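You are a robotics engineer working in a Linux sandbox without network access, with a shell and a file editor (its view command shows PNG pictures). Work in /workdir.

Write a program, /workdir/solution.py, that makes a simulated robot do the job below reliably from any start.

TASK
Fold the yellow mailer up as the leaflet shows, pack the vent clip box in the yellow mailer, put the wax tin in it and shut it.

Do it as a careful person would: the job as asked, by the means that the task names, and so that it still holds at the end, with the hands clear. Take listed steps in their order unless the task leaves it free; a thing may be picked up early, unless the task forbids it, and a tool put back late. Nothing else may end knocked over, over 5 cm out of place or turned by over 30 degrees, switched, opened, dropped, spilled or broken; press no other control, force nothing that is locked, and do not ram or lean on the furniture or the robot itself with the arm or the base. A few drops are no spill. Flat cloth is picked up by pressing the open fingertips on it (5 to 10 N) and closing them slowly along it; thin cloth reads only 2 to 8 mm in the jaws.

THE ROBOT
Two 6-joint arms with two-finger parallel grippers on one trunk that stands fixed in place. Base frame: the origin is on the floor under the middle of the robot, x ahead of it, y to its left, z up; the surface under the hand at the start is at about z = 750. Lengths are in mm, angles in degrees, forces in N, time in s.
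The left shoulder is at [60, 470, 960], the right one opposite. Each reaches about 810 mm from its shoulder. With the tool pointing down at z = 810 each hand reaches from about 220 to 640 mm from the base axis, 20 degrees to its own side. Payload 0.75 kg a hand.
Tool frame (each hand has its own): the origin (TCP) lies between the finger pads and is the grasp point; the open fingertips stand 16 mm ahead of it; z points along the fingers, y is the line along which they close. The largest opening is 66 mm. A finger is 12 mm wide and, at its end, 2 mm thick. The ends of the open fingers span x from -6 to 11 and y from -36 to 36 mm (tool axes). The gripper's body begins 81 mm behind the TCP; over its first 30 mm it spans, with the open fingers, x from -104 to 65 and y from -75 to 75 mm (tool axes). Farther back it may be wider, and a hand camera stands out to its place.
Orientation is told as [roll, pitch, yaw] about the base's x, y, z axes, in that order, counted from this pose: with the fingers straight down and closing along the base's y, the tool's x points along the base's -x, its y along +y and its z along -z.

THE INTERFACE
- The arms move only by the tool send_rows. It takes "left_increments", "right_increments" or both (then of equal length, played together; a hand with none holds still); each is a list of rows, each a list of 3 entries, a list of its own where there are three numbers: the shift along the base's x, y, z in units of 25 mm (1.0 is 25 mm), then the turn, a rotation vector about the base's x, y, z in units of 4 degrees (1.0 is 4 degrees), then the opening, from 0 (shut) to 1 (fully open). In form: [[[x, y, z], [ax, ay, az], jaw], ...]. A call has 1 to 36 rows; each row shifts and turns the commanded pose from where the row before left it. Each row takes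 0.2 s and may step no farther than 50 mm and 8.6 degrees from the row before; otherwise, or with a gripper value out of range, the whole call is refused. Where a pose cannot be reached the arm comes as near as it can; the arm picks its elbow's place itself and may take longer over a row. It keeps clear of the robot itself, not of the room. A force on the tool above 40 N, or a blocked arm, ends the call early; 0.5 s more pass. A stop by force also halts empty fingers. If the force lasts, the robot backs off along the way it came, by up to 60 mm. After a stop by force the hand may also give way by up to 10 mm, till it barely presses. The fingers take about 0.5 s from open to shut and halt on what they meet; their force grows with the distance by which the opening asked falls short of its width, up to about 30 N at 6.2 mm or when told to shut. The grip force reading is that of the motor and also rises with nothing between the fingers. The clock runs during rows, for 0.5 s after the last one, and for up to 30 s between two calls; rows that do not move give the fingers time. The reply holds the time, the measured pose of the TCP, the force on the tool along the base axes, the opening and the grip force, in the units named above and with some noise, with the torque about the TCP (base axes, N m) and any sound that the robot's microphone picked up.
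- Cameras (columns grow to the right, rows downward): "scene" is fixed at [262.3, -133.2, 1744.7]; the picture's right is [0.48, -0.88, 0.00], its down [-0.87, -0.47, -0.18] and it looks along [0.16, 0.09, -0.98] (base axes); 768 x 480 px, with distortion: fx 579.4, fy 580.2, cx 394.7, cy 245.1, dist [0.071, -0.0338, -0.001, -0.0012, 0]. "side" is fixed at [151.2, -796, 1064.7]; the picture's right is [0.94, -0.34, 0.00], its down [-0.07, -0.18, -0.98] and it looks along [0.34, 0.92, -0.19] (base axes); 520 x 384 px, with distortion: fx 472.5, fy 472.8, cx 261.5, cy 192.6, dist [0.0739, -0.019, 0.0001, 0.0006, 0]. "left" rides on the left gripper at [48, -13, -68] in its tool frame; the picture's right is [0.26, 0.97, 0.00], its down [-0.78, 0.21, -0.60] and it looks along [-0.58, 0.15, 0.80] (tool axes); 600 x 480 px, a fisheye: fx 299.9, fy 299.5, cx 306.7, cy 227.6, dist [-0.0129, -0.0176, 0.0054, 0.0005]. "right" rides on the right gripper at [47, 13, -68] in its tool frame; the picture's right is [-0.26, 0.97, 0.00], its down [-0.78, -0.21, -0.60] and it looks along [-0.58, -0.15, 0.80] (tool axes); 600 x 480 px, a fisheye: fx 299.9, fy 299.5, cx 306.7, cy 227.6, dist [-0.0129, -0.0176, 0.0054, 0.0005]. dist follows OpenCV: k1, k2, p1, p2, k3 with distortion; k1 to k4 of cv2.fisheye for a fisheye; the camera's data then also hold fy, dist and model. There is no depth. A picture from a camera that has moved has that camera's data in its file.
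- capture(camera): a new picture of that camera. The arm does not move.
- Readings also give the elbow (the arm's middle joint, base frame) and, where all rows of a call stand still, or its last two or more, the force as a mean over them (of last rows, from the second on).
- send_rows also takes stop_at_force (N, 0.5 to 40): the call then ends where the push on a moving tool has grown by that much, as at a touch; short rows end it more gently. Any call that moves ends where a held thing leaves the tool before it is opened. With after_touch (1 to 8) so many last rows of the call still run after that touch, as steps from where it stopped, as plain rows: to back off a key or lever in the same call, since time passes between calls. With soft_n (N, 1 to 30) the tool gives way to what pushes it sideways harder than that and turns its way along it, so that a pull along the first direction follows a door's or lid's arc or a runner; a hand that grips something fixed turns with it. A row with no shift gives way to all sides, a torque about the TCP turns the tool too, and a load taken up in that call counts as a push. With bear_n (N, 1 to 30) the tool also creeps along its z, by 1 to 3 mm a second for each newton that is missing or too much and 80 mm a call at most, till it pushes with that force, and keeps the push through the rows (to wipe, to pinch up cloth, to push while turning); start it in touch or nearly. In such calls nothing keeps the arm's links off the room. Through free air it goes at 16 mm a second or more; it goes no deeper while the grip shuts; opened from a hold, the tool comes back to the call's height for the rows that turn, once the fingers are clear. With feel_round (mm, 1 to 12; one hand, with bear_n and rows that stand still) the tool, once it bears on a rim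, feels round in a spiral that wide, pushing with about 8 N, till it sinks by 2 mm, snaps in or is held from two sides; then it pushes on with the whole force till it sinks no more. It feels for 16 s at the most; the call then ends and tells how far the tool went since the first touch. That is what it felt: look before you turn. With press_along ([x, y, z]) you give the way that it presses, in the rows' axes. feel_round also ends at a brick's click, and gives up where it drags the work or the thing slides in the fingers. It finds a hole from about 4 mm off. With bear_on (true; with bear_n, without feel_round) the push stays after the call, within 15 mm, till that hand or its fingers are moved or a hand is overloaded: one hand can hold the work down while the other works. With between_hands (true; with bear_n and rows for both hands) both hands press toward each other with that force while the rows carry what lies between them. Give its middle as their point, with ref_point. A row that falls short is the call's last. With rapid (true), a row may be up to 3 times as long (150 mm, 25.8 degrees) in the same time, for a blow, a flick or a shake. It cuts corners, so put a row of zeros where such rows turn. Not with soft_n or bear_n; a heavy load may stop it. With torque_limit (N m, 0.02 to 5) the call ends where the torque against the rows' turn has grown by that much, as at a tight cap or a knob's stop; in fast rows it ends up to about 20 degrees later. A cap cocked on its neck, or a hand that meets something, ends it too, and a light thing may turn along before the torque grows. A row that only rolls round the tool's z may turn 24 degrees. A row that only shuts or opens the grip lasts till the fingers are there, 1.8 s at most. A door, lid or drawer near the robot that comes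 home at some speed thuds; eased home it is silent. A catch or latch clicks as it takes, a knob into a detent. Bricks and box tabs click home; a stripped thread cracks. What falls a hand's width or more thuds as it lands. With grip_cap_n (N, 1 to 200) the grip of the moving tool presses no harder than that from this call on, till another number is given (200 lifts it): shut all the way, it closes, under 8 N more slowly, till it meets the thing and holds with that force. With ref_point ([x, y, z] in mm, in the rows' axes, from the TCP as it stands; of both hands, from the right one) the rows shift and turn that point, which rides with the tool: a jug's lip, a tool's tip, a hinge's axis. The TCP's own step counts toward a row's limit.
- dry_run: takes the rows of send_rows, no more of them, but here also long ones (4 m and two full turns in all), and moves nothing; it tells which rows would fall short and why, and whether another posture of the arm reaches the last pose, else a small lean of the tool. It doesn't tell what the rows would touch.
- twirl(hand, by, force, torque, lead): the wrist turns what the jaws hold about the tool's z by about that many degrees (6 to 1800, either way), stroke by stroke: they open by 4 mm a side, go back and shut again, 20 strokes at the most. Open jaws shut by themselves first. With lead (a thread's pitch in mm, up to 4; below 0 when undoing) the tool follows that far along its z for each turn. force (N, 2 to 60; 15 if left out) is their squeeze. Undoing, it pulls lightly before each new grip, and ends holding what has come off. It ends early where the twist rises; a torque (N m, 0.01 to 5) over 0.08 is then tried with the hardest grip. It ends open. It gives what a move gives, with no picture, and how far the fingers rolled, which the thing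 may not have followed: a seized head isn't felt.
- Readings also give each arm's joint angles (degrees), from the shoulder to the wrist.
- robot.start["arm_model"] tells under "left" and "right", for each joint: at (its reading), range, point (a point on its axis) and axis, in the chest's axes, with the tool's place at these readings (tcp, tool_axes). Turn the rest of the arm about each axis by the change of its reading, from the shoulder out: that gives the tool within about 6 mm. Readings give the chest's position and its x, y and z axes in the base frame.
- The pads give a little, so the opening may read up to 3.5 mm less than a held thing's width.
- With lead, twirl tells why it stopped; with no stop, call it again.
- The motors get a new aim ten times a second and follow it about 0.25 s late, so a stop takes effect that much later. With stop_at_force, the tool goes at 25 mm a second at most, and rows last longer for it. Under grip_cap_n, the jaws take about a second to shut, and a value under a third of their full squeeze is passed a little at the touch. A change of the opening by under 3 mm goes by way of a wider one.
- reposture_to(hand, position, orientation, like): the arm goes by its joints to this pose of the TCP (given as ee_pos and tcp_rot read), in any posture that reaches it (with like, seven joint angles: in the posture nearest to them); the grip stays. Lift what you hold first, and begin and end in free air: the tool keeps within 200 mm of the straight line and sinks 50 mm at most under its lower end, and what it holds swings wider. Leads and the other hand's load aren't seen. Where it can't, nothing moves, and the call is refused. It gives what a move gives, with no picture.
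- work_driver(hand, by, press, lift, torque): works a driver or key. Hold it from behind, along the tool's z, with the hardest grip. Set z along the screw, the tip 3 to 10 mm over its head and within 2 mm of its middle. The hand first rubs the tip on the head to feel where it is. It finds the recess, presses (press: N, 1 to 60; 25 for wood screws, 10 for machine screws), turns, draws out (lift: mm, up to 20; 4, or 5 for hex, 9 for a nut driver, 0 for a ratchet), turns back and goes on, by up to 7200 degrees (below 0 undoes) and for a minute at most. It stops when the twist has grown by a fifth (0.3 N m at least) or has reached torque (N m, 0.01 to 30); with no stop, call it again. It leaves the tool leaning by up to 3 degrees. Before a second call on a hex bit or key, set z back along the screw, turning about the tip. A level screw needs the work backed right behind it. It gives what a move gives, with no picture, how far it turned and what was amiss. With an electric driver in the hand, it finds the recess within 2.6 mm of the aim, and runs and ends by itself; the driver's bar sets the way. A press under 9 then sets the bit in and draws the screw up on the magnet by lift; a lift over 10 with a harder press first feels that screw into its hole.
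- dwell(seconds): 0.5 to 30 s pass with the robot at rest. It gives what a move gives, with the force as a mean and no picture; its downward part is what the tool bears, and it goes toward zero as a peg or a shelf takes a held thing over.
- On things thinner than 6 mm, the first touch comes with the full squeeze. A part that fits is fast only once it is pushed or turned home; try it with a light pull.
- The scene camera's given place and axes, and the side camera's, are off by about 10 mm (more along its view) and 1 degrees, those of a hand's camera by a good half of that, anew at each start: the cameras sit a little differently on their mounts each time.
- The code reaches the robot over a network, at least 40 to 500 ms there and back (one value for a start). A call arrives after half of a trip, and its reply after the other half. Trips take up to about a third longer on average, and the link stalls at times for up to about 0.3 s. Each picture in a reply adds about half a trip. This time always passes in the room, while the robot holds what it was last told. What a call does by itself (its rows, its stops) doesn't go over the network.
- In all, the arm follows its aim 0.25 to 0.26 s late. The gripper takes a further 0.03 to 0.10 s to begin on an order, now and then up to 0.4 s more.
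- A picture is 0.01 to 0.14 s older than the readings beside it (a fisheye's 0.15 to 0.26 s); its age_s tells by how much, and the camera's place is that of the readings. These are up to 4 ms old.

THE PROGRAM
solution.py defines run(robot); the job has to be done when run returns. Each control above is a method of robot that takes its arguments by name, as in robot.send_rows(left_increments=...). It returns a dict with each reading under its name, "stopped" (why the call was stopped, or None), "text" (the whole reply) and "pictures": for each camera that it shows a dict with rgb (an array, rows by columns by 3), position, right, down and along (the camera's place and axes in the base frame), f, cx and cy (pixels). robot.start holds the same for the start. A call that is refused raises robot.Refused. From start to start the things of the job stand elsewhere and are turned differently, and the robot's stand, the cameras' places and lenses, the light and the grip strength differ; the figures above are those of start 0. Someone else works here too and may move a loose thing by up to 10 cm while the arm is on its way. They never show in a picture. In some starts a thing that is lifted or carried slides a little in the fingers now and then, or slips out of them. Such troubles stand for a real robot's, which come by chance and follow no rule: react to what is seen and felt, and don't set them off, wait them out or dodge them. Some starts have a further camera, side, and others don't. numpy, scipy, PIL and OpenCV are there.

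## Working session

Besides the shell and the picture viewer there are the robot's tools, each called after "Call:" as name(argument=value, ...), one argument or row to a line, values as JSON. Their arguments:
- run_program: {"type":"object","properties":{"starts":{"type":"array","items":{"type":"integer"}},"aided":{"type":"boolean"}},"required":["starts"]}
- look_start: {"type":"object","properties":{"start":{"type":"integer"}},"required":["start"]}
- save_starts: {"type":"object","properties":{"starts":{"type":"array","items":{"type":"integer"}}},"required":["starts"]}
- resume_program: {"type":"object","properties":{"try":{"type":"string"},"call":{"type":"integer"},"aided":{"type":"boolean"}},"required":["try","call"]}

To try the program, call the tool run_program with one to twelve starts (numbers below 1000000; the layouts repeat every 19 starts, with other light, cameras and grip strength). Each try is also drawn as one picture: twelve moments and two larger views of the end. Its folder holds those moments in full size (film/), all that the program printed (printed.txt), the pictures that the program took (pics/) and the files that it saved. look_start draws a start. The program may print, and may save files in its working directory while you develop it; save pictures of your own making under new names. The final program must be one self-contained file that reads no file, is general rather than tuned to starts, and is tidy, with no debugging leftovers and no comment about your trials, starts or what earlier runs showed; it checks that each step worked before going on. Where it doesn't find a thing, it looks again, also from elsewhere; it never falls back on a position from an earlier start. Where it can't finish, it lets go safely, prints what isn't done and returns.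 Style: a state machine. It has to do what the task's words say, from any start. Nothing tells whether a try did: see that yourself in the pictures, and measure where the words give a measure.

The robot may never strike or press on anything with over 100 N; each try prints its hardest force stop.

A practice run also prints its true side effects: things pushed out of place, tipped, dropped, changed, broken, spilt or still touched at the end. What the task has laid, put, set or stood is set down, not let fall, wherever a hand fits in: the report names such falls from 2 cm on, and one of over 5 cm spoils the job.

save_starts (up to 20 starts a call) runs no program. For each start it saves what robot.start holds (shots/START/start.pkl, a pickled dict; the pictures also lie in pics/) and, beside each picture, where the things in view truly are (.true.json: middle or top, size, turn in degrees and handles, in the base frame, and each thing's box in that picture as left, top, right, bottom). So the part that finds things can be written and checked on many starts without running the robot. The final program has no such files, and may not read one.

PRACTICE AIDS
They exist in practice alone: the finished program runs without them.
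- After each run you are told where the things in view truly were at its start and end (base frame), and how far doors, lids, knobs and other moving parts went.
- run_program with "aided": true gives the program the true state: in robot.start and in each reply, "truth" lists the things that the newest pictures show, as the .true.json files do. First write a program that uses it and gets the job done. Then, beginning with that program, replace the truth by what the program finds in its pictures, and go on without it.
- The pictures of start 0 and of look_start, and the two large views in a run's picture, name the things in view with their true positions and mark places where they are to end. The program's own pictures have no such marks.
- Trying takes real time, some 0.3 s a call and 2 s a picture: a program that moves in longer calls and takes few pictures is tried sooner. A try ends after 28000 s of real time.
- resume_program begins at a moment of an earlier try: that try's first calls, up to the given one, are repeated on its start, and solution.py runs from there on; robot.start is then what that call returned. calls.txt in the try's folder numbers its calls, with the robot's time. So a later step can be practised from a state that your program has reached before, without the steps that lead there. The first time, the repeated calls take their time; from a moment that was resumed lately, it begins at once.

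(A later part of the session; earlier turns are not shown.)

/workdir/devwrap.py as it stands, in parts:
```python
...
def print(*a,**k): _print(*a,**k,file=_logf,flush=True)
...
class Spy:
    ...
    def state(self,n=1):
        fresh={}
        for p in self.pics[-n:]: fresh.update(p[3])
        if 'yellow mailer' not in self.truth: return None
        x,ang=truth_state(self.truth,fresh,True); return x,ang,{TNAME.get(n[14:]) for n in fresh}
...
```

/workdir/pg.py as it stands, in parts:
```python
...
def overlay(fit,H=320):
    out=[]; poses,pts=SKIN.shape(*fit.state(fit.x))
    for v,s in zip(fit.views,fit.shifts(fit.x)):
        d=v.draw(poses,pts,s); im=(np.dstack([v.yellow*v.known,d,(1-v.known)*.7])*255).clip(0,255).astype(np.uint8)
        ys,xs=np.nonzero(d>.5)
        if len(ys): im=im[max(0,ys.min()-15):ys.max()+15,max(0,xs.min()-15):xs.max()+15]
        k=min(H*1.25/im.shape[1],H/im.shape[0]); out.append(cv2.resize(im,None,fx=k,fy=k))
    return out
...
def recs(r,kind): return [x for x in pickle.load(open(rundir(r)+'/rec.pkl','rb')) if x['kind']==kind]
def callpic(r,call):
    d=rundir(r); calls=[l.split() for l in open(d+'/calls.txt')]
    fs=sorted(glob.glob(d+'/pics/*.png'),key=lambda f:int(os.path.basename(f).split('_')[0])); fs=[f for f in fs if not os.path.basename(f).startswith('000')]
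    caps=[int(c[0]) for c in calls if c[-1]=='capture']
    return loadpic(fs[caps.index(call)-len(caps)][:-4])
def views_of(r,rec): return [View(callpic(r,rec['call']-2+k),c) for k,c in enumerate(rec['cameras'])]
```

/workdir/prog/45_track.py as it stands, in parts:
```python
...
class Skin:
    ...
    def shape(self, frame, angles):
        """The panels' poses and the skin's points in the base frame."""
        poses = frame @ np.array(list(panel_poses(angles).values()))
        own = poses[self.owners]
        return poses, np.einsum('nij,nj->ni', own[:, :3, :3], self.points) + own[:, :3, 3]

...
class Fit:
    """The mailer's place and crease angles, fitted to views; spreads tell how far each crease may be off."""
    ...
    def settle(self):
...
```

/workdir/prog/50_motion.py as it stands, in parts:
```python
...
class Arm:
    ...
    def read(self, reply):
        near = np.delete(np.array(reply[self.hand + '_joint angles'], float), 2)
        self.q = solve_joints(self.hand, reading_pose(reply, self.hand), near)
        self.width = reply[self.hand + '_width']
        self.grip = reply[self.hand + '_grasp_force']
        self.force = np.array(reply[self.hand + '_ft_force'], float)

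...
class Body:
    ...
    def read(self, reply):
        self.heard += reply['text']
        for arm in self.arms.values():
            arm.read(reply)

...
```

```bash
cd /workdir; cat prog/45_track.py; cat devwrap.py; cat b2.py
```

```text
# ---------------------------------------------------------------- following the mailer as it is folded

class Skin:
    """The card's surface as facets: both faces of each panel and its edges, in short pieces."""

    def __init__(self):
        points, owners, facets = [], [], []
        for owner, (name, (_, _, _, outline)) in enumerate(PANELS.items()):
            ring = np.concatenate([np.linspace(a, b, math.ceil(np.linalg.norm(b - a) / 14), endpoint=False)
                                   for a, b in zip(outline, np.roll(outline, -1, 0))])
            low = len(points) + np.arange(len(ring))
            high = low + len(ring)
            points += [np.r_[p, z] for z in (0, CARD) for p in ring]
            owners += [owner] * 2 * len(ring)
            facets += [(low, -Z, False), (high, Z, False)]
            sense = np.sign(cv2.contourArea(ring.astype(np.float32), oriented=True))
            for i, j in enumerate(np.roll(np.arange(len(ring)), -1)):
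                normal = sense * np.cross(unit(np.r_[ring[j] - ring[i], 0]), Z)
                cut = all(outside(other, (ring[i] + ring[j]) / 2 + normal[:2]) > 0 for other in PANELS)
                facets.append(([low[i], low[j], high[j], high[i]], normal, cut and abs(normal[0]) > 0.5))
        self.points, self.owners = np.array(points), np.array(owners)
        self.corners = [np.array(facet[0]) for facet in facets]
        self.normals, self.fluted = np.array([f[1] for f in facets]), np.array([f[2] for f in facets])
        self.centres = np.array([self.points[corners].mean(0) for corners in self.corners])
        self.facet_owners = self.owners[[corners[0] for corners in self.corners]]
        sides = np.array([corners for corners in self.corners if len(corners) == 4])
        self.edges = np.r_[sides[:, :2], sides[:, 2:]]

    def shape(self, frame, angles):
        """The panels' poses and the skin's points in the base frame."""
        poses = frame @ np.array(list(panel_poses(angles).values()))
        own = poses[self.owners]
        return poses, np.einsum('nij,nj->ni', own[:, :3, :3], self.points) + own[:, :3, 3]

    def seen_from(self, eye, poses):
        """The facets that face the eye, and among them the dark fluted edges that nothing hides."""
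        eyes = np.array([apply(inverse(t), eye) for t in poses])
        facing_eye = ((eyes[self.facet_owners] - self.centres) * self.normals).sum(1) > 0
        dark = np.flatnonzero(facing_eye & self.fluted)
        own = poses[self.facet_owners[dark]]
        spots = np.einsum('nij,nj->ni', own[:, :3, :3], self.centres[dark] + self.normals[dark]) + own[:, :3, 3]
        clear = np.ones(len(dark), bool)
        for name, t, e in zip(PANELS, poses, eyes):
            p = apply(inverse(t), spots)
            share = (CARD / 2 - p[:, 2]) / (e[2] - p[:, 2] + 1e-9)
            clear &= (share < 0) | (share > 1) | (outside(name, p + (e - p) * share[:, None]) > 0)
        return np.flatnonzero(facing_eye), dark[clear]


SKIN = Skin()


class View:
    """A picture as a map of yellowness, with the places left out where something may hide the mailer."""

    def __init__(self, picture, camera):
        self.lens, self.camera = Lens(picture), camera
        self.sway = 2.0 if self.lens.fisheye else 0.1       # by how many pixels the whole picture may be off
        rgb = smoothed(picture, 0.5)
        pure, value, chroma = purity(rgb), rgb.max(2), np.maximum(rgb[..., 1] - rgb[..., 2], 1)
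        self.yellow = np.clip((pure - 0.22) / 0.25, 0, 1)
        if not self.lens.fisheye:
            self.yellow *= np.clip(chroma / cv2.morphologyEx(chroma, cv2.MORPH_CLOSE, disc(2)) * 1.1, 0, 1)
        bright = np.percentile(value[pure > 0.4], 80) if (pure > 0.4).any() else 255
        foreign = ((value < 0.42 * bright) & (pure < 0.42)) | ((value < 0.7 * bright) & (pure < 0.09))
        foreign |= (rgb[..., 0] > 1.9 * rgb[..., 1]) & (pure < 0.3)
        width = 3 if self.lens.fisheye else 1
        foreign = cv2.morphologyEx(foreign.astype(np.uint8), cv2.MORPH_OPEN, disc(width))
        self.known = 1 - cv2.dilate(foreign, disc(width + 1)).astype(np.float32)

    def pixels(self, points, shift=0.0):
        return self.lens.project(apply(inverse(self.camera), points)) + shift

    def draw(self, poses, points, shift=0.0, zoom=2):
        """The yellowness that this view would show."""
        fixed = np.round(((self.pixels(points, shift) + 0.5) * zoom - 0.5) * 16).astype(np.int32)
        canvas = np.zeros(np.multiply(self.yellow.shape, zoom), np.uint8)
        for facets, shade in zip(SKIN.seen_from(self.camera[:3, 3], poses), (255, 100)):
            for facet in facets:
                cv2.fillPoly(canvas, [fixed[SKIN.corners[facet]]], shade, shift=4)
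        return cv2.resize(canvas, self.yellow.shape[::-1], interpolation=cv2.INTER_AREA).astype(np.float32) / 255

    def misfit(self, poses, points, shift=0.0):
        """How much (square mm) is drawn but not seen, less how much is both drawn and seen."""
        area = (np.linalg.norm(points.mean(0) - self.camera[:3, 3]) / self.lens.f[0]) ** 2
        return (self.draw(poses, points, shift, 1) * self.known * (1 - 2 * self.yellow)).sum() * area

    def match(self, poses, points, shift, reach):
        """For the edges that show in the drawing: where they are in the picture, within reach mm."""
        a, b = (self.pixels(points, shift)[SKIN.edges[:, k]] for k in (0, 1))
        length = np.linalg.norm(b - a, axis=1)
        middle, normal = (a + b) / 2, (b - a)[:, ::-1] * (1, -1) / np.maximum(length, 1e-6)[:, None]
        drawn = across(self.draw(poses, points, shift), middle, normal, 6)
        edges = np.flatnonzero((np.abs(drawn[:, 4] - drawn[:, 8]) > 0.55) & (length > 2)
                               & (across(self.known, middle, normal, 1).min(1) > 0.5 if reach < 4 else True))
        if not len(edges):
            return edges, middle[edges], normal[edges], 0
        drawn, middle, normal = drawn[edges], middle[edges], normal[edges]
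        drawn -= drawn.mean(1, keepdims=True)
        steps = max(4, round(2 * reach * self.lens.f[0] / np.linalg.norm(points.mean(0) - self.camera[:3, 3])))
        seen, known = (np.lib.stride_tricks.sliding_window_view(across(image, middle, normal, steps + 6), 13, 1)
                       for image in (self.yellow, self.known))
        score = np.einsum('nst,nt->ns', seen, drawn) / (drawn ** 2).sum(1, keepdims=True)
        rows = np.arange(len(edges))
        k = (np.minimum(score, 1.2) * (known.min(2) > 0.5) - 0.4 * np.linspace(-1, 1, 2 * steps + 1) ** 2).argmax(1)
        k = np.clip(k, 1, 2 * steps - 1)
        for _ in range(2):
            k = np.clip(k + np.argmax([score[rows, k + d] for d in (-1, 0, 1)], 0) - 1, 1, 2 * steps - 1)
        low, top, high = (score[rows, k + d] for d in (-1, 0, 1))
        good = (top > 0.25) & (top >= low) & (top >= high) & (known[rows, k].min(1) > 0.5)
        offset = (k - steps + 0.5 * (low - high) / np.minimum(low - 2 * top + high, -1e-4)) / 2
        return edges[good], (middle + normal * offset[:, None])[good], normal[good], (known[:, steps].min(1) > 0.5).sum()


def across(image, middles, normals, steps):
    """The image along each normal, so many half pixels to either side."""
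    at = (middles[:, None] + normals[:, None] * (np.arange(-steps, steps + 1) / 2)[:, None]).astype(np.float32)
    return cv2.remap(image, at[..., 0], at[..., 1], cv2.INTER_LINEAR)


class Fit:
    """The mailer's place and crease angles, fitted to views; spreads tell how far each crease may be off."""

    def __init__(self, views, frame, angles, spreads):
        self.views, self.fixed, self.names = views, dict(angles), list(spreads)
        self.first = np.r_[flat_place(frame), [angles[name] for name in spreads], np.zeros(2 * len(views))]
        self.spread = np.r_[30, 30, 10, list(spreads.values()), np.repeat([view.sway for view in views], 2)]
        self.x = self.first.copy()
        self.share = self.count = 0

    def state(self, x):
        return flat_pose(*x[:3]), {**self.fixed, **dict(zip(self.names, x[3:]))}

    def shifts(self, x):
        return x[3 + len(self.names):].reshape(-1, 2)

    def refine(self, reach):
        """Find the edges within reach mm and fit to them."""
        shape = SKIN.shape(*self.state(self.x))
        found = [view.match(*shape, shift, reach) for view, shift in zip(self.views, self.shifts(self.x))]

        def errors(x):
            points = SKIN.shape(*self.state(x))[1]
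            return np.concatenate([((view.pixels(points[SKIN.edges[edges]], shift).mean(1) - pixels) * normals).sum(1)
                                   for view, shift, (edges, pixels, normals, _)
                                   in zip(self.views, self.shifts(x), found)])

        error = errors(self.x)
        slopes = np.array([errors(self.x + step) - error for step in np.eye(len(self.x)) * 0.1]) * 10
        change, scale = np.zeros(len(self.x)), max(0.7, reach / 5)
        for k in range(10):
            weighted = slopes / (1 + ((error + change @ slopes) / (scale * max(1, 4 - k))) ** 2) / max(1.5, scale) ** 2
            normal = weighted @ slopes.T + np.diag(self.spread ** -2.0)
            change = np.linalg.solve(normal, -weighted @ error - (self.x - self.first) / self.spread ** 2)
        self.x = self.x + change
        self.doubt = np.sqrt(np.diag(np.linalg.inv(normal)))
        self.count = (np.abs(error + change @ slopes) < 1.5).sum()
        self.share = self.count / max(1, sum(part[3] for part in found))

    def scan(self, name):
        """Try the whole range of one crease."""
        k = 3 + self.names.index(name)
        angles = np.r_[self.x[k], 2:95 if name == 'lid' else 150:8]

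        def cost(x):
            shape = SKIN.shape(*self.state(x))
            return (sum(view.misfit(*shape, shift) for view, shift in zip(self.views, self.shifts(x)))
                    + 3 * abs(x[k] - self.first[k]))

        self.x = min((np.r_[self.x[:k], angle, self.x[k + 1:]] for angle in angles), key=cost)

    def search(self, view):
        """Look for the mailer all over a view from above."""
        cell, box = 4.0, (100, 700, -450, 450)
        seen = top_view(view.lens, view.camera, view.known * (2 * view.yellow - 1), box, TABLE + 30, cell)
        here, best = self.x.copy(), -np.inf
        window = (here[0] - 140, here[0] + 260, here[1] - 240, here[1] + 240)
        seen = cv2.copyMakeBorder(seen, 20, 20, 20, 20, cv2.BORDER_CONSTANT)
        for yaw in range(-44, 45, 4):
            x = np.r_[here[:2], yaw, here[3:]]
            drawn = top_view(view.lens, view.camera, view.draw(*SKIN.shape(*self.state(x)), zoom=1), window, TABLE + 30, cell)
            _, score, _, at = cv2.minMaxLoc(cv2.matchTemplate(seen, drawn, cv2.TM_CCORR))
            if score > best:
                best, self.x = score, np.r_[box[0] + (at[1] - 20) * cell + 140, box[2] + (at[0] - 20) * cell + 240, x[2:]]
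        self.first[:3] = self.x[:3]

    def settle(self):
        self.refine(24)
        self.refine(14)
        for name, spread in zip(self.names, self.spread[3:]):
            if spread > 20:
                self.scan(name)
        for reach in (14, 8, 5, 3):
            self.refine(reach)
        return self


# ---------------------------------------------------------------- dev wrapper
import pickle, base64, zlib, time, sys, types, traceback
_m=types.ModuleType('sol'); sys.modules['sol']=_m
def _reg():
    for n,c in list(globals().items()):
        if isinstance(c,type) and c.__module__ in('<run_path>','__main__','sol'): c.__module__='sol'; setattr(_m,n,c)
_logf=open('log.txt','w')
_print=print
def print(*a,**k): _print(*a,**k,file=_logf,flush=True)
np.set_printoptions(precision=1, suppress=True, linewidth=200)
#TRUTH
class Spy:
    def __init__(self, robot, calls=0, truth=None):
        self.r=robot; self.start=robot.start; self.Refused=robot.Refused; self.calls=calls; self.truth=truth or {}; self.log=[]; self.fresh={}; self.t=0; self.note(robot.start); self.pics=[]
    def note(self,r):
        self.t=r.get('time',self.t)
        if r.get('pictures'): self.fresh={t['name']:t for t in r.get('truth') or []}; self.truth.update(self.fresh)
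    def send_rows(self,**k):
        r=self.r.send_rows(**k); self.calls+=1; self.note(r)
        self.log.append((self.calls,k,{a:b for a,b in r.items() if a not in('pictures','text','truth')}))
        known=('time','left_','right_','chest','left joints','right joints','stops so far')
        for l in r['text'].split('\n'):
            if not l.startswith(known): print('   !',self.calls,l[:200])
        return r
    def capture(self,camera):
        r=self.r.capture(camera=camera); self.calls+=1; self.note(r); self.pics.append((self.calls,camera,dict(self.truth),self.fresh)); return r
    def dry_run(self,**k):
        r=self.r.dry_run(**k); self.calls+=1; return r
    def dwell(self,**k):
        r=self.r.dwell(**k); self.calls+=1; self.note(r); return r
    def state(self,n=1):
        fresh={}
        for p in self.pics[-n:]: fresh.update(p[3])
        if 'yellow mailer' not in self.truth: return None
        x,ang=truth_state(self.truth,fresh,True); return x,ang,{TNAME.get(n[14:]) for n in fresh}
def rl(v): return '['+' '.join('%.0f'%a for a in v)+']'
class Dev(Job):
    off=None; n=0
    def enter(s):
        spy=s.body.robot; s.n+=1; _reg(); s.body.robot=None; c=s.carried
        s.carried=c and (c[0].name,)+c[1:]
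        pickle.dump((spy.calls,s,spy.truth),open('state_%d.pkl'%s.n,'wb')); s.body.robot=spy; s.carried=c
        print('==',s.n,s.state,'call',spy.calls,'t%.0f'%spy.t)
        pickle.dump(REC,open('rec.pkl','wb'))
        if s.state in STOP or s.n>=LIMIT[0]: raise SystemExit
    def note(s,*w): print('  ',*w)
    def true_frame(s,x):
        if s.off is None: s.off=s.frame@inverse(flat_pose(*x[:3])); print('   off',s.frame[:2,3]-x[:2],'edge %.0f'%s.table.edge,'blank',rl(x[:3]))
        return s.off@flat_pose(*x[:3])
    def calibrate(s):
        Job.calibrate(s); st=s.body.robot.state()
        if st: s.true_frame(st[0])
    def seen(s,fit):
        spy=s.body.robot; st=spy.state(3); F,A=fit.state(fit.x)
        REC.append(dict(kind='look',call=spy.calls,state=s.state,cameras=[v.camera for v in fit.views],frame=s.frame,angles=dict(s.angles),slack=dict(s.slack),x=fit.x,truth=st and (s.true_frame(st[0]),st[1],st[2])))
        o='   look%d %.2f/%d %s'%(spy.calls,fit.share,fit.count,rl(flat_place(inverse(s.home)@F)))
        if st:
            e=flat_place(inverse(s.true_frame(st[0]))@F); o+=' e'+rl(e) if np.abs(e).max()>1.5 else ''
            o+=' TILT'+rl(st[0][3:]) if np.abs(st[0][3:]).max()>2 else ''
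        for n in CREASES:
            t=st[1].get(n,0) if st else A[n]; big=abs(A[n]-t)>(4 if n in st[2] else 999) if st else False
            if s.slack.get(n,0)>6 and not(n[-3:] in('top','ner','ter') and abs(A[n]-90)<12) or big or (n in('front','back') and s.slack.get(n,0)>3): o+=' %s %.0f'%(SHORT[n],A[n])+('(%.0f%s)'%(t,'' if n in st[2] else '?') if big else '')
        print(o)
    def spotted(s,thing,place,camera):
        spy=s.body.robot; t=spy.fresh.get(thing.name); o='   spot%d %s %s %s %.2f'%(spy.calls,thing.name[-3:],camera,None if place is None else rl(place),thing.score); tp=None
        if t and s.off is not None:
            tp=flat_place(s.off@flat_pose(*t['centre'][:2],t['yaw'])); o+=' true'+rl(np.r_[tp[:2],t['centre'][2],(tp[2]+90)%180-90])
        arm=s.body.arms.get(camera); REC.append(dict(kind='spot',call=spy.calls,thing=thing.name,cam=camera,camera=arm.camera if arm else s.scene,mount=arm and arm.mount,width=arm and arm.width,true=tp,place=place)); print(o)
    def see(s,label,*cams,a=None,y=0):
        spy=s.body.robot; o='   %-9s %s F%s w%.1f'%(label,rl(apply(inverse(s.frame)@a.tool,(FINGER_X,y,TIP))),rl(a.force),a.width)
        if spy.truth:
            for c in (cams if PICS else ())+('scene',): s.body.picture(c)
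            x,ang,fr=spy.state(); e=flat_place(inverse(s.frame)@s.true_frame(x)); o+=' @%d'%spy.calls+(' M'+rl(e) if np.abs(e).max()>2 else '')
            o+=' TILT'+rl(x[3:]) if np.abs(x[3:]).max()>2 else ''
            o+=''.join(' %s%s %.0f'%(SHORT[n],'' if n in fr else '?',ang.get(n,0)) for n in CREASES if n in fr and abs(ang.get(n,0)-s.angles[n])>4 or n in ALSO.get(label.split()[0],'').replace('$',a.hand).split(','))
        print(o)
REC=[]
ALSO=dict.fromkeys(('in','stroked','rolled','90'),'front,back,$ top'); ALSO['squared']='front,back,lid'
def run(robot):
    _reg()
    if BLOB:
        calls,job,truth=pickle.loads(zlib.decompress(base64.b64decode(BLOB))); job.body.robot=Spy(robot,calls,truth); job.tries[job.state]-=1; job.n-=1
        if job.carried: job.carried=(BOX if job.carried[0]==BOX.name else TIN,)+job.carried[1:]
    else: job=Dev(Spy(robot))
    LIMIT[0]+=job.n
    send=Body.send
    def logged(self,*paths,free=False):
        n=max(len(p.steps) for p in paths)
        if job.frame is not None:
            rec=dict(kind='path',call=self.robot.calls+1,label=job.state,free=free,frame=job.frame,angles=dict(job.angles),q={h:a.q for h,a in self.arms.items()},steps={h:[(a.aim,a.gap)]*n for h,a in self.arms.items()},moving=[p.arm.hand for p in paths])
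            for p in paths: p.wait(n-len(p.steps)); rec['steps'][p.arm.hand]=[x[:2] for x in p.steps]
            REC.append(rec)
        send(self,*paths,free=free)
    Body.send=logged
    try: job.run()
    except SystemExit: pass
    except Exception: print(traceback.format_exc())
    print('end t%.0f'%job.body.robot.t); pickle.dump(REC,open('rec.pkl','wb')); pickle.dump(job.body.robot.log,open('moves.pkl','wb'))
# b2.py [-r run n] [-s state,state] [-n max states] [-p] [-x extra.py]
import sys,base64,zlib,glob,argparse,pickletools
p=argparse.ArgumentParser(); p.add_argument('-r',nargs=2); p.add_argument('-s',default=''); p.add_argument('-n',type=int,default=45); p.add_argument('-p',action='store_true'); p.add_argument('-x'); a=p.parse_args()
src=''.join(open(f).read() for f in sorted(glob.glob('prog/[0-9]*.py')))
h=open('src/dev_head.py').read(); w=open('devwrap.py').read().replace('#TRUTH',h[h.index('TNAME='):h.index('class Spy')])
blob=None
if a.r:
    run=sorted(glob.glob(f'runs/{a.r[0]}*'))[0]; raw=open(f'{run}/state_{a.r[1]}.pkl','rb').read(); blob=base64.b64encode(zlib.compress(raw)).decode()
    print(run,'call',next(x for o,x,_ in pickletools.genops(raw) if o.name.startswith('BININT')))
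open('solution.py','w').write(src+w+f'\nBLOB={blob!r}\nSTOP={a.s.split(",")!r}\nLIMIT=[{a.n+1}]\nPICS={a.p}\n'+(open(a.x).read() if a.x else ''))
```

```bash
cd /workdir; cat prog/74_carry.py; cat sm.py; cat pg.py; ls runs | tail -30
```

```text
# ---------------------------------------------------------------- carrying the two things

GRIP_HEIGHT = 7.0       # of the fingertips over the foot of a thing
JOINT_LOW, JOINT_HIGH = np.array([-170, -95, 8, -170, 14, -170]), np.array([170, 68, 160, 170, 120, 170])


class Packer(Folder):
    """Picking things up and setting them down."""

    def in_mailer(self, place):
        """A place on the table in the mailer's frame."""
        return flat_place(inverse(self.frame) @ flat_pose(*place))

    def is_inside(self, place):
        return (np.abs(self.in_mailer(place)[:2]) < (HALF_DEPTH, HALF_WIDTH)).all()

    def foot(self, place):
        return TABLE + CARD * self.is_inside(place)

    def grip_for(self, arm, thing, place, gap):
        """The place (x, y, yaw) of the hand for taking a thing: clear of the card and easy for the wrist."""
        def cost(yaw):
            tool = packing((place[0], place[1], yaw), self.foot(place) + GRIP_HEIGHT)
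            q, balls = usual_joints(arm.hand, tool), hand_balls(arm, gap)
            points = apply(inverse(self.frame) @ tool, balls[:, :3])
            room = min((card_distance(points + (0, 0, up), self.angles) - balls[:, 3])[points[:, 2] + up > 15].min()
                       for up in (0, 15, 30, 50))
            strain = np.maximum(np.maximum(JOINT_LOW - q, q - JOINT_HIGH), 0).sum()
            strain += np.linalg.norm(tool_pose(arm.hand, q)[:3, 3] - tool[:3, 3])
            return abs((yaw + 10 * arm.side + 180) % 360 - 180) + 25 * max(0, 12 - room) + 30 * strain

        yaws = range(-170, 180, 10) if thing.round else (place[2], place[2] + 180)
        return np.r_[place[:2], min(yaws, key=cost)]

    def take(self, thing, arm, place):
        """Pick a thing up, after a last look from just above it."""
        body, gap = self.body, min(FULL_GAP, thing.width + 16)
        for k in range(4):
            grip = self.grip_for(arm, thing, place, gap)
            hold = packing(grip, self.foot(place) + GRIP_HEIGHT)
            hover = lifted(hold, 75 if self.is_inside(place) else 50)
            way = Path(arm) if k else self.path(arm).swing(GATE, gap=FULL_GAP)
            body.move(self.base(way).swing(lifted(hold, 100)).to(hover), within=1.5)
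            seen = self.spot(thing, arm, place, self.foot(place))
            if seen is None:
                body.move(Path(arm).to(lifted(hold, 100)))
                self.withdraw(arm)
                raise Trouble('the %s is no longer where it was' % thing.name)
            near, place = np.linalg.norm(seen[:2] - place[:2]) < 12 and abs(sin(seen[2] - place[2])) < 0.2, seen
            if near:
                break
        else:
            raise Trouble('the %s does not stay in its place' % thing.name)
        grip = np.r_[place[:2], grip[2] + (0 if thing.round else (place[2] - grip[2] + 90) % 180 - 90)]
        hold = packing(grip, self.foot(place) + GRIP_HEIGHT)
        body.move(Path(arm).to(lifted(hold, 22), gap=gap, speed=12), within=1.5)
        body.move(Path(arm).to(hold, speed=6))
        self.carried = (thing, arm, hold)
        body.send(Path(arm).to(gap=thing.width - 2, rows=2).to(gap=0).wait(2))
        self.see('held', a=arm)
        self.check_load()

    @staticmethod
    def base(path):
        """The same path, to be continued in the base frame."""
        path.frame = path.flip = np.eye(4)
        return path

    def check_load(self):
        thing, arm, _ = self.carried
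        if not thing.width - 6 < arm.width < thing.width + 3:
            raise Trouble('the %s is not in the fingers' % thing.name)

    def carry(self, path, within=None):
        self.body.move(path, within=within)
        self.check_load()

    def set_down(self, put):
        thing, arm, _ = self.carried
        self.carry(Path(arm).to(lifted(put, 9), speed=10), within=1.5)
        self.body.send(Path(arm).to(put, push=(0, 0, -2), speed=3).wait(1))
        self.see('put', a=arm)
        self.body.send(Path(arm).to(gap=thing.width + 6, push=NO_PUSH).wait(3))
        self.carried = None
        self.body.move(Path(arm).to(lifted(put, 25), speed=8).to(lifted(put, 75), speed=14).to(gap=FULL_GAP))

    def put_back(self):
        """Break off carrying: a thing that is still in the fingers goes back to where it was taken."""
        thing, arm, hold = self.carried
        self.holding.pop(arm.hand, None)
        up = Path(arm).by((0, 0, max(0, hold[2, 3] + 80 - arm.aim[2, 3])), speed=10)
        if arm.width > thing.width - 6:
            self.body.move(up.swing(lifted(hold, 80)))
            self.set_down(hold)
        else:
            self.carried = None
            self.body.move(up.to(gap=FULL_GAP))
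        self.withdraw(arm)

    def withdraw(self, arm):
        self.body.move(self.path(arm).swing(GATE).swing(REST, gap=FULL_GAP))

    def move_aside(self, thing, place, spot):
        arm = self.left if place[1] > 0 else self.right
        self.take(thing, arm, place)
        put = packing(np.r_[spot, -10 * arm.side], TABLE + GRIP_HEIGHT)
        self.carry(Path(arm).by((0, 0, 20), speed=8))
        way = Path(arm).swing(lifted(put, 20))
        way.steps = [(lifted(t, put[2, 3] + 20 - t[2, 3]), gap, push) for t, gap, push in way.steps]
        self.carry(way)
        self.set_down(put)
        self.withdraw(arm)

    def put_in(self, thing, place):
        """Carry a thing to its berth in the mailer, and give the place where it is then seen."""
        arm = self.left if (thing.berth if self.is_inside(place) else place[1]) > 0 else self.right
        self.take(thing, arm, place)
        self.carry(Path(arm).by((0, 0, TABLE + 85 - arm.aim[2, 3] + TIP), speed=12))
        over = packing((3, thing.berth, 0), 88)
        if not self.is_inside(place):
            self.carry(self.path(arm).swing(GATE))
        self.carry(Path(arm).to(self.frame @ moved((-15, 0, 0), over)).wait(1))
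        self.holding[arm.hand] = 'thing'
        self.look()
        del self.holding[arm.hand]
        tips = apply(arm.tool, (FINGER_X, 0, TIP))
        held = self.spot(thing, arm, tips, tips[2] - GRIP_HEIGHT, 70, 0.55)
        ahead = 0 if held is None else np.clip((held[:2] - tips[:2]) @ self.frame[:2, 0], -12, 12)
        self.note('ahead', ahead)
        put = self.frame @ packing((3 - ahead, thing.berth, 0), CARD + GRIP_HEIGHT + 1)
        self.carry(Path(arm).to(lifted(put, 75), speed=12), within=1.5)
        self.set_down(put)
        place = self.spot(thing, arm, put[:2, 3], TABLE + CARD, 80)
        self.body.move(Path(arm).by((-20, 0, 10)))
        self.body.move(self.path(arm).to(GATE).swing(REST))
        return place
# sm.py run [-a]: condensed logs
import sys,glob,re
for r in sorted(glob.glob('/workdir/runs/%s*'%sys.argv[1])):
    if len(sys.argv)>2 and sys.argv[2][0]!='-' and not any(r.endswith('start'+a) for a in sys.argv[2].split(',')): continue
    print('##',r[14:]); o=''
    for l in open(r+'/log.txt'):
        l=l.strip()
        if l.startswith('=='):
            w=l.split(); o+='\n%s.%s@%s'%(w[1],w[2],w[4]); continue
        if l.startswith('look'):
            m=re.match(r'look\d+ (\S+)/(\d+) (\[.*?\])(.*)',l); rest=m.group(4)
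            o+=' |'+(' q'+m.group(1) if float(m.group(1))<.65 else '')+m.group(3)+rest; continue
        if l.startswith('spot'):
            m=re.match(r'spot\d+ (\w+) (\w+) (None|\[.*?\]) (\S+)( true\[(.*)\])?',l)
            if m.group(3)=='None' or not m.group(5): o+=' '+l[4:]
            else:
                a=list(map(float,m.group(3)[1:-1].split())); b=list(map(float,m.group(6).split()))
                if max(abs(a[0]-b[0]),abs(a[1]-b[1]))>(6 if m.group(2)=='scene' else 3) or float(m.group(4))<.74 or m.group(1)=='box' and abs((a[2]-b[3]+90)%180-90)>5: o+=' '+l[4:]
            continue
        if l.startswith(('press','calib','ahead','click True','dragged')) or 'left the tool' in l and not re.search('pack|room',o.split('\n')[-1]): continue
        if 'heard: click' in l: o+=' click'; continue
        m=re.match(r'([\w ]+?) +(\[.*?\]) F\[(.*?)\] w(\S+)( @\d+)?(.*)',l)
        if m:
            f=max(abs(float(x)) for x in m.group(3).split()); rest=m.group(6)
            if m.group(1) in('held','put','lifted','under','tilted','clamped','front ear','back ear','front up') and f<25 and 'M[' not in rest and '-a' not in sys.argv: continue
            if m.group(1) in('lifted','tilted','front up') and '-a' not in sys.argv: continue
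            if m.group(1) in('90 72','in','stroked','12 118','58 118','72 112','tuck','under','front bent','back bent','wing','home') and f<30 and '-a' not in sys.argv: continue
            o+=' <%s>%s%s'%(m.group(1),' F%.0f'%f if f>=25 else '',rest); continue
        o+=' '+l
    print(o[1:] if '-a' in sys.argv else re.sub(r'(\d+)\.(\w{1,2})\w*?_(\w)\w*@',r'\1\2\3@',o[1:]).replace('\n',' ; '))
# offline: load the program parts and the dev helpers
import glob as _g
for _f in sorted(_g.glob('/workdir/prog/[0-9]*.py')): exec(compile(open(_f).read(),_f,'exec'))
_d=open('/workdir/dev.py').read(); exec(_d[_d.index('\n'):])
_d=open('/workdir/geom.py').read(); exec(_d[_d.index('from scipy.spatial import'):].replace('def draw(','def draw3(').replace('return draw(','return draw3(').replace('def clear(','def gclear(').replace('fmt(clear(','fmt(gclear('))
_d=open('/workdir/src/dev_head.py').read(); exec(_d[_d.index('TNAME='):_d.index('class Spy')])
import time
def overlay(fit,H=320):
    out=[]; poses,pts=SKIN.shape(*fit.state(fit.x))
    for v,s in zip(fit.views,fit.shifts(fit.x)):
        d=v.draw(poses,pts,s); im=(np.dstack([v.yellow*v.known,d,(1-v.known)*.7])*255).clip(0,255).astype(np.uint8)
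        ys,xs=np.nonzero(d>.5)
        if len(ys): im=im[max(0,ys.min()-15):ys.max()+15,max(0,xs.min()-15):xs.max()+15]
        k=min(H*1.25/im.shape[1],H/im.shape[0]); out.append(cv2.resize(im,None,fx=k,fy=k))
    return out
def rundir(r): return sorted(glob.glob('/workdir/runs/%s'%(r if '_' in r else r+'*')))[-1]
def recs(r,kind): return [x for x in pickle.load(open(rundir(r)+'/rec.pkl','rb')) if x['kind']==kind]
def callpic(r,call):
    d=rundir(r); calls=[l.split() for l in open(d+'/calls.txt')]
    fs=sorted(glob.glob(d+'/pics/*.png'),key=lambda f:int(os.path.basename(f).split('_')[0])); fs=[f for f in fs if not os.path.basename(f).startswith('000')]
    caps=[int(c[0]) for c in calls if c[-1]=='capture']
    return loadpic(fs[caps.index(call)-len(caps)][:-4])
def views_of(r,rec): return [View(callpic(r,rec['call']-2+k),c) for k,c in enumerate(rec['cameras'])]
044_start14
045_start14
046_start14
047_start14
048_start14
049_start14
050_start0
050_start14
051_start14
052_start1
052_start15
052_start4
052_start8
053_start11
053_start2
053_start3
053_start4
053_start5
053_start9
054_start3
055_start5
056_start4
057_start10
057_start12
057_start13
057_start3
057_start4
057_start5
057_start6
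057_start7
```

```bash
cd /workdir; for s in 3 5 4 13 6; do echo "#### $s"; awk '/^== .* shut_lid/{f=1} f' runs/057_start$s/log.txt | head -32 | cut -c1-220; done
```

```text
#### 3
== 24 shut_lid call 365 t796
   ! 369 stopped in row 20 (right hand): the held thing left the tool; the commanded pose is now the measured one
   12 118    [23 -18 135] F[4 2 3] w26.2 @370 F 81 LID 6 TUCK 117 LW 96
   ! 371 stopped in row 3 (right hand): the held thing left the tool; the commanded pose is now the measured one
   ! 372 stopped in row 2 (right hand): the held thing left the tool; the commanded pose is now the measured one
While shutting the lid: a move was refused (row 1 steps farther than a row can; nothing moved).
== 25 shut_lid call 372 t813
   look378 0.81/189 [-4 -25 3] LID 0 TUCK 102(66) LW 109(96) RW 98
   ! 381 stopped in row 17 (right hand): the held thing left the tool; the commanded pose is now the measured one
   12 118    [26 -20 132] F[0 -1 2] w26.3 @382 F 81 LID 4 TUCK 127 LW 96
   58 118    [-21 -18 98] F[2 6 4] w23.7 @384 M[-9 0 -2] F 81 LID 48 TUCK 136 LW 96
   72 112    [-31 -18 75] F[-1 -0 5] w25.0 @386 M[-8 -0 -1] F 81 LID 70 TUCK 132 LW 96
   home      [-42 -20 58] F[2 -2 20] w47.1 @388 M[-15 -3 -2] F 79 LW 96
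   squared   [-44 -15 58] F[-6 -7 15] w25.2 @390 M[-10 0 -2] F 79 B 90 LID 92 LW 96
   look397 0.90/205 [-17 -27 -2] LID 86 TUCK 88 LW 109(96)
== 26 shut_lid call 397 t866
== 27 retire call 397 t866
The mailer is folded, packed and shut.
end t874
#### 5
== 28 shut_lid call 439 t919
   12 118    [27 -20 136] F[-8 -9 6] w24.3 @443 LID 9 TUCK 117
   ! 444 stopped in row 6 (right hand): the held thing left the tool; the commanded pose is now the measured one
   58 118    [-19 -18 92] F[2 2 6] w23.8 @446 M[-14 -0 -1] LID 46 TUCK 145
   72 112    [-28 -18 70] F[1 1 6] w26.2 @448 M[-14 -0 -2] LID 71 TUCK 141
   home      [-38 -18 56] F[1 -4 21] w49.8 @450 M[-15 -2 -2] F 80
   squared   [-46 -13 55] F[-8 -12 18] w25.6 @452 M[-14 2 -3] F 79 B 90 LID 92 TUCK 98
   look459 0.93/179 [-32 1 -5] LID 59 TUCK 85 LW 89(95)
== 29 shut_lid call 459 t965
   12 118    [23 -22 125] F[-4 -4 2] w22.8 @463 M[4 -1 1] F 80 LID 55 TUCK 82 LW 95
   58 118    [-21 -17 94] F[0 -0 4] w22.6 @465 M[3 -1 1] F 80 LID 74 TUCK 68 LW 95
   72 112    [-27 -18 80] F[1 1 7] w24.0 @467 M[3 -1 1] F 80 LID 84 TUCK 37 LW 95
   home      [-45 -19 63] F[0 -1 24] w50.3 @469 M[-6 -1 -1] F 81 LID 83 TUCK 40 LW 95
   squared   [-48 -14 60] F[-3 0 7] w28.9 @471 M[-6 0 -1] F 91 B 91 LID 86 TUCK 52 LW 95
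   look478 0.94/179 [-32 -1 -5] LID 58 TUCK 65 LW 88(95)
== 30 shut_lid call 478 t1015
   12 118    [23 -23 125] F[-1 0 3] w23.0 @483 F 91 LID 57 TUCK 65 LW 95
   58 118    [-23 -18 94] F[0 1 4] w23.0 @485 F 91 LID 71 TUCK 65 LW 95
   72 112    [-28 -18 77] F[0 1 5] w23.5 @487 F 91 LID 84 TUCK 65 LW 95
   home      [-43 -19 60] F[1 -1 16] w49.1 @489 F 91 TUCK 42 LW 95
   squared   [-43 -15 60] F[-4 -4 6] w27.5 @491 F 91 B 91 LID 86 TUCK 50 LW 95
   look498 0.97/182 [-30 0 -3] LID 57 TUCK 67 LW 89(94)
== 31 shut_lid call 498 t1066
   12 118    [22 -20 125] F[-2 -0 1] w23.1 @502 F 91 LID 57 TUCK 66 LW 94
   58 118    [-23 -18 93] F[1 1 4] w23.0 @504 F 91 LID 72 TUCK 66 LW 94
   72 112    [-27 -18 78] F[2 2 5] w24.5 @506 F 91 LID 84 TUCK 66 LW 94
   home      [-44 -18 60] F[-0 -2 20] w48.6 @508 M[-3 0 -2] F 91 TUCK 45 LW 94
   squared   [-47 -13 60] F[-4 1 10] w29.3 @510 M[-3 1 -2] F 91 B 91 LID 86 TUCK 52 LW 94
   look517 0.97/193 [-27 0 -4] LID 57 TUCK 70 LW 89(94)
== 32 shut_lid call 517 t1116
   12 118    [24 -22 126] F[-0 0 1] w22.7 @521 F 91 LID 56 TUCK 66 LW 94
   58 118    [-23 -19 92] F[1 3 4] w22.6 @523 F 91 LID 72 TUCK 66 LW 94
#### 4
== 28 shut_lid call 442 t1113
   ! 447 stopped in row 23 (right hand): the held thing left the tool; the commanded pose is now the measured one
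   12 118    [25 -19 136] F[4 3 3] w23.6 @448 M[-4 -1 -1] F 80 LID 8 TUCK 118 RW 95
   58 118    [-26 -18 92] F[-1 -3 6] w21.6 @450 M[-8 -2 -2] F 80 LID 54 TUCK 129 RW 95
   72 112    [-31 -18 75] F[1 2 5] w25.6 @452 M[-7 -2 -2] F 80 LID 70 TUCK 129 RW 95
   home      [-46 -22 55] F[-1 -2 20] w48.2 @454 M[-8 -6 -2] F 80 RW 95
   squared   [-41 -19 54] F[-3 -6 9] w28.6 @456 M[-4 -4 -2] F 89 B 91 LID 92 RW 95
   look463 0.95/207 [-34 -28 -3] LID 93 TUCK 84 RW 105(95)
== 29 shut_lid call 463 t1169
== 30 retire call 463 t1169
The mailer is folded, packed and shut.
end t1179
#### 13
== 26 shut_lid call 462 t1062
   12 118    [26 -18 137] F[-6 -5 8] w24.4 @465 F 82 LID 10 TUCK 115 RW 95
   58 118    [-25 -15 98] F[0 2 7] w24.4 @467 F 82 LID 54 TUCK 113 RW 95
   72 112    [-32 -16 77] F[1 2 5] w24.5 @469 M[5 0 1] F 82 LID 72 TUCK 98 RW 95
   home      [-48 -20 55] F[-1 -2 18] w48.2 @471 M[-0 -4 -0] F 82 RW 95
   squared   [-38 -20 54] F[-3 -8 12] w27.1 @473 M[-1 -3 -0] F 89 B 91 LID 92 RW 95
   look480 0.89/178 [-20 -60 1] LID 89 TUCK 88 RW 108(95)
== 27 shut_lid call 480 t1108
== 28 retire call 480 t1108
The mailer is folded, packed and shut.
end t1117
#### 6
== 25 shut_lid call 364 t791
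   12 118    [23 -19 132] F[-8 -8 2] w23.3 @368 M[-8 -2 -2] F 82 LID 3 TUCK 131 RW 94
   58 118    [-19 -18 102] F[3 7 5] w23.8 @370 M[-20 -3 -3] F 82 LID 35 TUCK 146 RW 94
   72 112    [-30 -17 78] F[-2 1 7] w23.7 @372 M[-22 -3 -3] F 82 LID 60 TUCK 149 RW 94
   home      [-47 -20 56] F[2 2 15] w50.0 @374 M[-25 -7 -3] F 80 RW 94
   squared   [-45 -16 56] F[-6 -8 12] w26.3 @376 M[-12 -4 -4] F 80 B 90 LID 92 TUCK 96 RW 94
   look383 0.92/205 [-4 -13 1] LID 58 TUCK 88
== 26 shut_lid call 383 t838
   12 118    [24 -21 127] F[-4 -4 0] w22.8 @387 M[8 -2 3] F 80 LID 53 TUCK 83
   58 118    [-23 -19 94] F[3 6 1] w22.8 @389 M[6 -2 3] F 80 LID 74 TUCK 68
   72 112    [-30 -18 81] F[0 0 9] w23.3 @391 M[8 -1 3] F 80 LID 81 TUCK 49
   home      [-44 -20 62] F[1 -0 22] w49.2 @393 M[10 -1 3] F 80 LID 86 TUCK 21
   squared   [-35 -19 62] F[-3 -8 13] w26.1 @395 M[9 -1 3] F 91 B 91 LID 86 TUCK 48
   look402 0.90/244 [9 -12 4] LID 55 TUCK 53
== 27 shut_lid call 402 t886
   12 118    [24 -23 127] F[-10 -8 -0] w23.0 @406 F 91 LID 56 TUCK 55
   58 118    [-21 -20 94] F[5 8 -1] w22.9 @408 F 91 LID 71 TUCK 55
   72 112    [-28 -20 77] F[1 -1 4] w24.5 @410 M[-3 -2 -0] F 91 LID 85 TUCK 55
   home      [-44 -21 60] F[-1 -2 22] w48.2 @412 M[-6 -3 -2] F 91 TUCK 38
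   squared   [-42 -14 62] F[-7 -10 15] w27.3 @414 M[1 -0 -3] F 91 B 91 LID 86 TUCK 54
   look421 0.75/213 [17 -11 2] e[2 1 -0] LID 55 TUCK 113
== 28 shut_lid call 421 t935
   12 118    [24 -22 127] F[-9 -9 -0] w22.9 @427 M[13 1 4] F 91 LID 56 TUCK 56
   58 118    [-23 -20 92] F[5 10 -3] w22.9 @429 M[13 2 4] F 91 LID 70 TUCK 56
   72 112    [-31 -20 75] F[0 0 3] w23.8 @431 M[14 2 4] F 91 LID 78 TUCK 58
   home      [-44 -22 60] F[-1 -3 22] w48.7 @433 M[13 1 4] F 91 TUCK 26
   squared   [-34 -22 61] F[-4 -6 13] w26.4 @435 M[13 1 4] F 91 B 91 LID 87 TUCK 38
   look442 0.77/185 [35 -8 6] e[2 1 -0] LID 56 TUCK 83
== 29 shut_lid call 442 t985
   12 118    [23 -21 127] F[-9 -7 -1] w23.3 @449 M[10 -0 3] F 91 LID 56 TUCK 56
   58 118    [-24 -19 93] F[5 9 -3] w23.3 @451 M[10 0 3] F 91 LID 71 TUCK 56
   72 112    [-31 -18 76] F[0 -0 3] w24.3 @453 M[11 0 3] F 91 LID 80 TUCK 57
```

```bash
cd /workdir; cat > m1.py <<'E'
exec(open('pg.py').read())
r=sys.argv[1]; call=int(sys.argv[2])
rec=[x for x in recs(r,'look') if x['call']==call][0]
vs=views_of(r,rec); fit=Fit(vs,rec['frame'],rec['angles'],rec['slack']).settle()
print(fit.share,fit.count,{k:round(v) for k,v in fit.state(fit.x)[1].items() if k in rec['slack']})
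raw=[callpic(r,call-2+k)['rgb'] for k in range(3)]
top=np.hstack([cv2.resize(x,(int(x.shape[1]*380/x.shape[0]),380)) for x in raw])
o=overlay(fit); bot=np.zeros((320,top.shape[1],3),np.uint8); x=0
for im in o: bot[:im.shape[0],x:x+im.shape[1]]=im; x+=im.shape[1]+10
cv2.imwrite('pics/m1.png',np.vstack([top,bot])[...,::-1])
E
python3 - <<'E'
import re
print(open('/workdir/geom.py').read()[:3500])
E
sed -i '1s/^/import sys\n/' m1.py; python3 m1.py 057_start3 397
```

```text
# offline clearance checker
exec(open('/workdir/dev.py').read())
for _p in ('calib','model','moves'): exec(open(f'/workdir/src/{_p}.py').read())
from scipy.spatial import ConvexHull
def boxpts(x,y,z): return np.array([(a,b,c) for a in x for b in y for c in z],float)
def gripper_parts(hand,gap):
    s=SIDE[hand]; P={}
    for sd,n in((1,'f+'),(-1,'f-')):
        P[n]=np.r_[finger_section(gap,sd,0),finger_section(gap,sd,70)]
        b=finger_section(gap,sd,70); c=b.copy(); c[:,2]=-81; P[n+'b']=np.r_[b,c]
    P['rail']=np.r_[boxpts((-22,22),(-75,75),(-81,-102)),boxpts((-38,38),(-25,25),(-81,-102))]; P['motor']=boxpts((-26,26),(-28,28),(-100,-150))
    P['cube']=boxpts((42,65),(-13*s-11,-13*s+11),(-65,-92))
    P['d405']=boxpts((-104,-58),(-22,22),(-85,-128))
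    P['mount']=boxpts((-70,0),(-14,14),(-105,-140))
    P['wrist']=boxpts((-25,25),(-25,25),(-150,-225))
    return P
_H={}
def hulls(hand,gap):
    k=(hand,round(gap))
    if k not in _H: _H[k]={n:(p,np.unique(ConvexHull(p).equations.round(5),axis=0),surf(p)) for n,p in gripper_parts(hand,gap).items()}
    return _H[k]
def surf(p):
    h=ConvexHull(p); o=[p]
    for a,b,c in h.simplices:
        for i,j in((a,b),(b,c),(a,c)):
            n=int(np.linalg.norm(p[i]-p[j])/6)+2; o.append(np.linspace(p[i],p[j],n))
    return np.unique(np.concatenate(o).round(2),axis=0)
def _samples(poly):
    lo,hi=poly.min(0),poly.max(0)
    g=np.array([(a,b) for a in np.arange(lo[0],hi[0],2.0) for b in np.arange(lo[1],hi[1],2.0) if cv2.pointPolygonTest(poly.astype(np.float32),(float(a),float(b)),False)>=0])
    e=np.concatenate([np.linspace(a,b,int(np.linalg.norm(b-a))+2) for a,b in zip(poly,np.roll(poly,-1,0))])
    g=np.r_[g,e]; return np.c_[g,np.full(len(g),1.5)]
SAMP={n:_samples(v[3]) for n,v in PANELS.items()}
def sdist(eq,pts): return (pts@eq[:,:3].T+eq[:,3]).max(1)
def clear(hand,T,gap,frame,angles,other=None,near=12):
    """list of (distance, part, thing)"""
    out=[]; H=hulls(hand,gap); PP=panel_poses(angles); Ti=inverse(T)
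    for n,S in SAMP.items():
        q=apply(Ti@frame@PP[n],S)
        for k,(p,eq,_) in H.items():
            m=((q>p.min(0)-near-2)&(q<p.max(0)+near+2)).all(1)
            if m.any():
                d=sdist(eq,q[m]); i=d.argmin(); out.append((d[i]-1.5,k,n+str(S[m][i,:2].round().astype(int))))
    for k,(p,eq,sf) in H.items():
        w=apply(T,sf)
        out.append((np.maximum(w[:,2]-750,250-w[:,0]).min(),k,'table'))
        out.append((np.maximum(np.maximum(w[:,2]-838,w[:,0]-174),772-w[:,2]).min(),k,'stand'))
        if other:
            oh,oT,og=other; q=apply(inverse(oT),w)
            for k2,(p2,eq2,_) in hulls(oh,og).items(): out.append((sdist(eq2,q).min(),k,'other '+k2))
    return sorted(o for o in out if o[0]<near)
def fmt(o,n=4): return '; '.join('%s-%s %.0f'%(k,t,d) for d,k,t in o[:n])
HOME={'left':np.array([60.5,16,66,0,98,60.]),'right':np.array([60.5,16,66,0,98,60.])}
LIM=np.array([(-175,175),(-104,70),(2,178),(-175,175),(-105,126),(-175,175)])
def joints(hand,T,near=None):
    q=solve_joints(hand,T,HOME[hand] if near is None else near)
    err=np.linalg.norm(tool_pose(hand,q)[:3,3]-T[:3,3])
    bad=' !!' if err>1 or (q<LIM[:,0]+2).any() or (q>LIM[:,1]-2).any() else ''
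    return q,'q'+str(q.round().astype(int))+bad
def tipT(frame,p,along,cam,y=0): return frame@pose(facing(along,cam),p)@pose(None,(-FINGER_X,-y,-TIP))
def draw(frame,angles,grips,S=1.5,label=''):
    ims=[]
    for ax,(o1,o2),(w,h) in ((((0,-1,0),(-1,0,0)),(260,220),(520,400)),(((0,-1,0),(0,
0.9030837004405287 205 {'front': 80, 'back': 90, 'lid': 86, 'tuck': 88, 'left wing': 109, 'right wing': 98}
```

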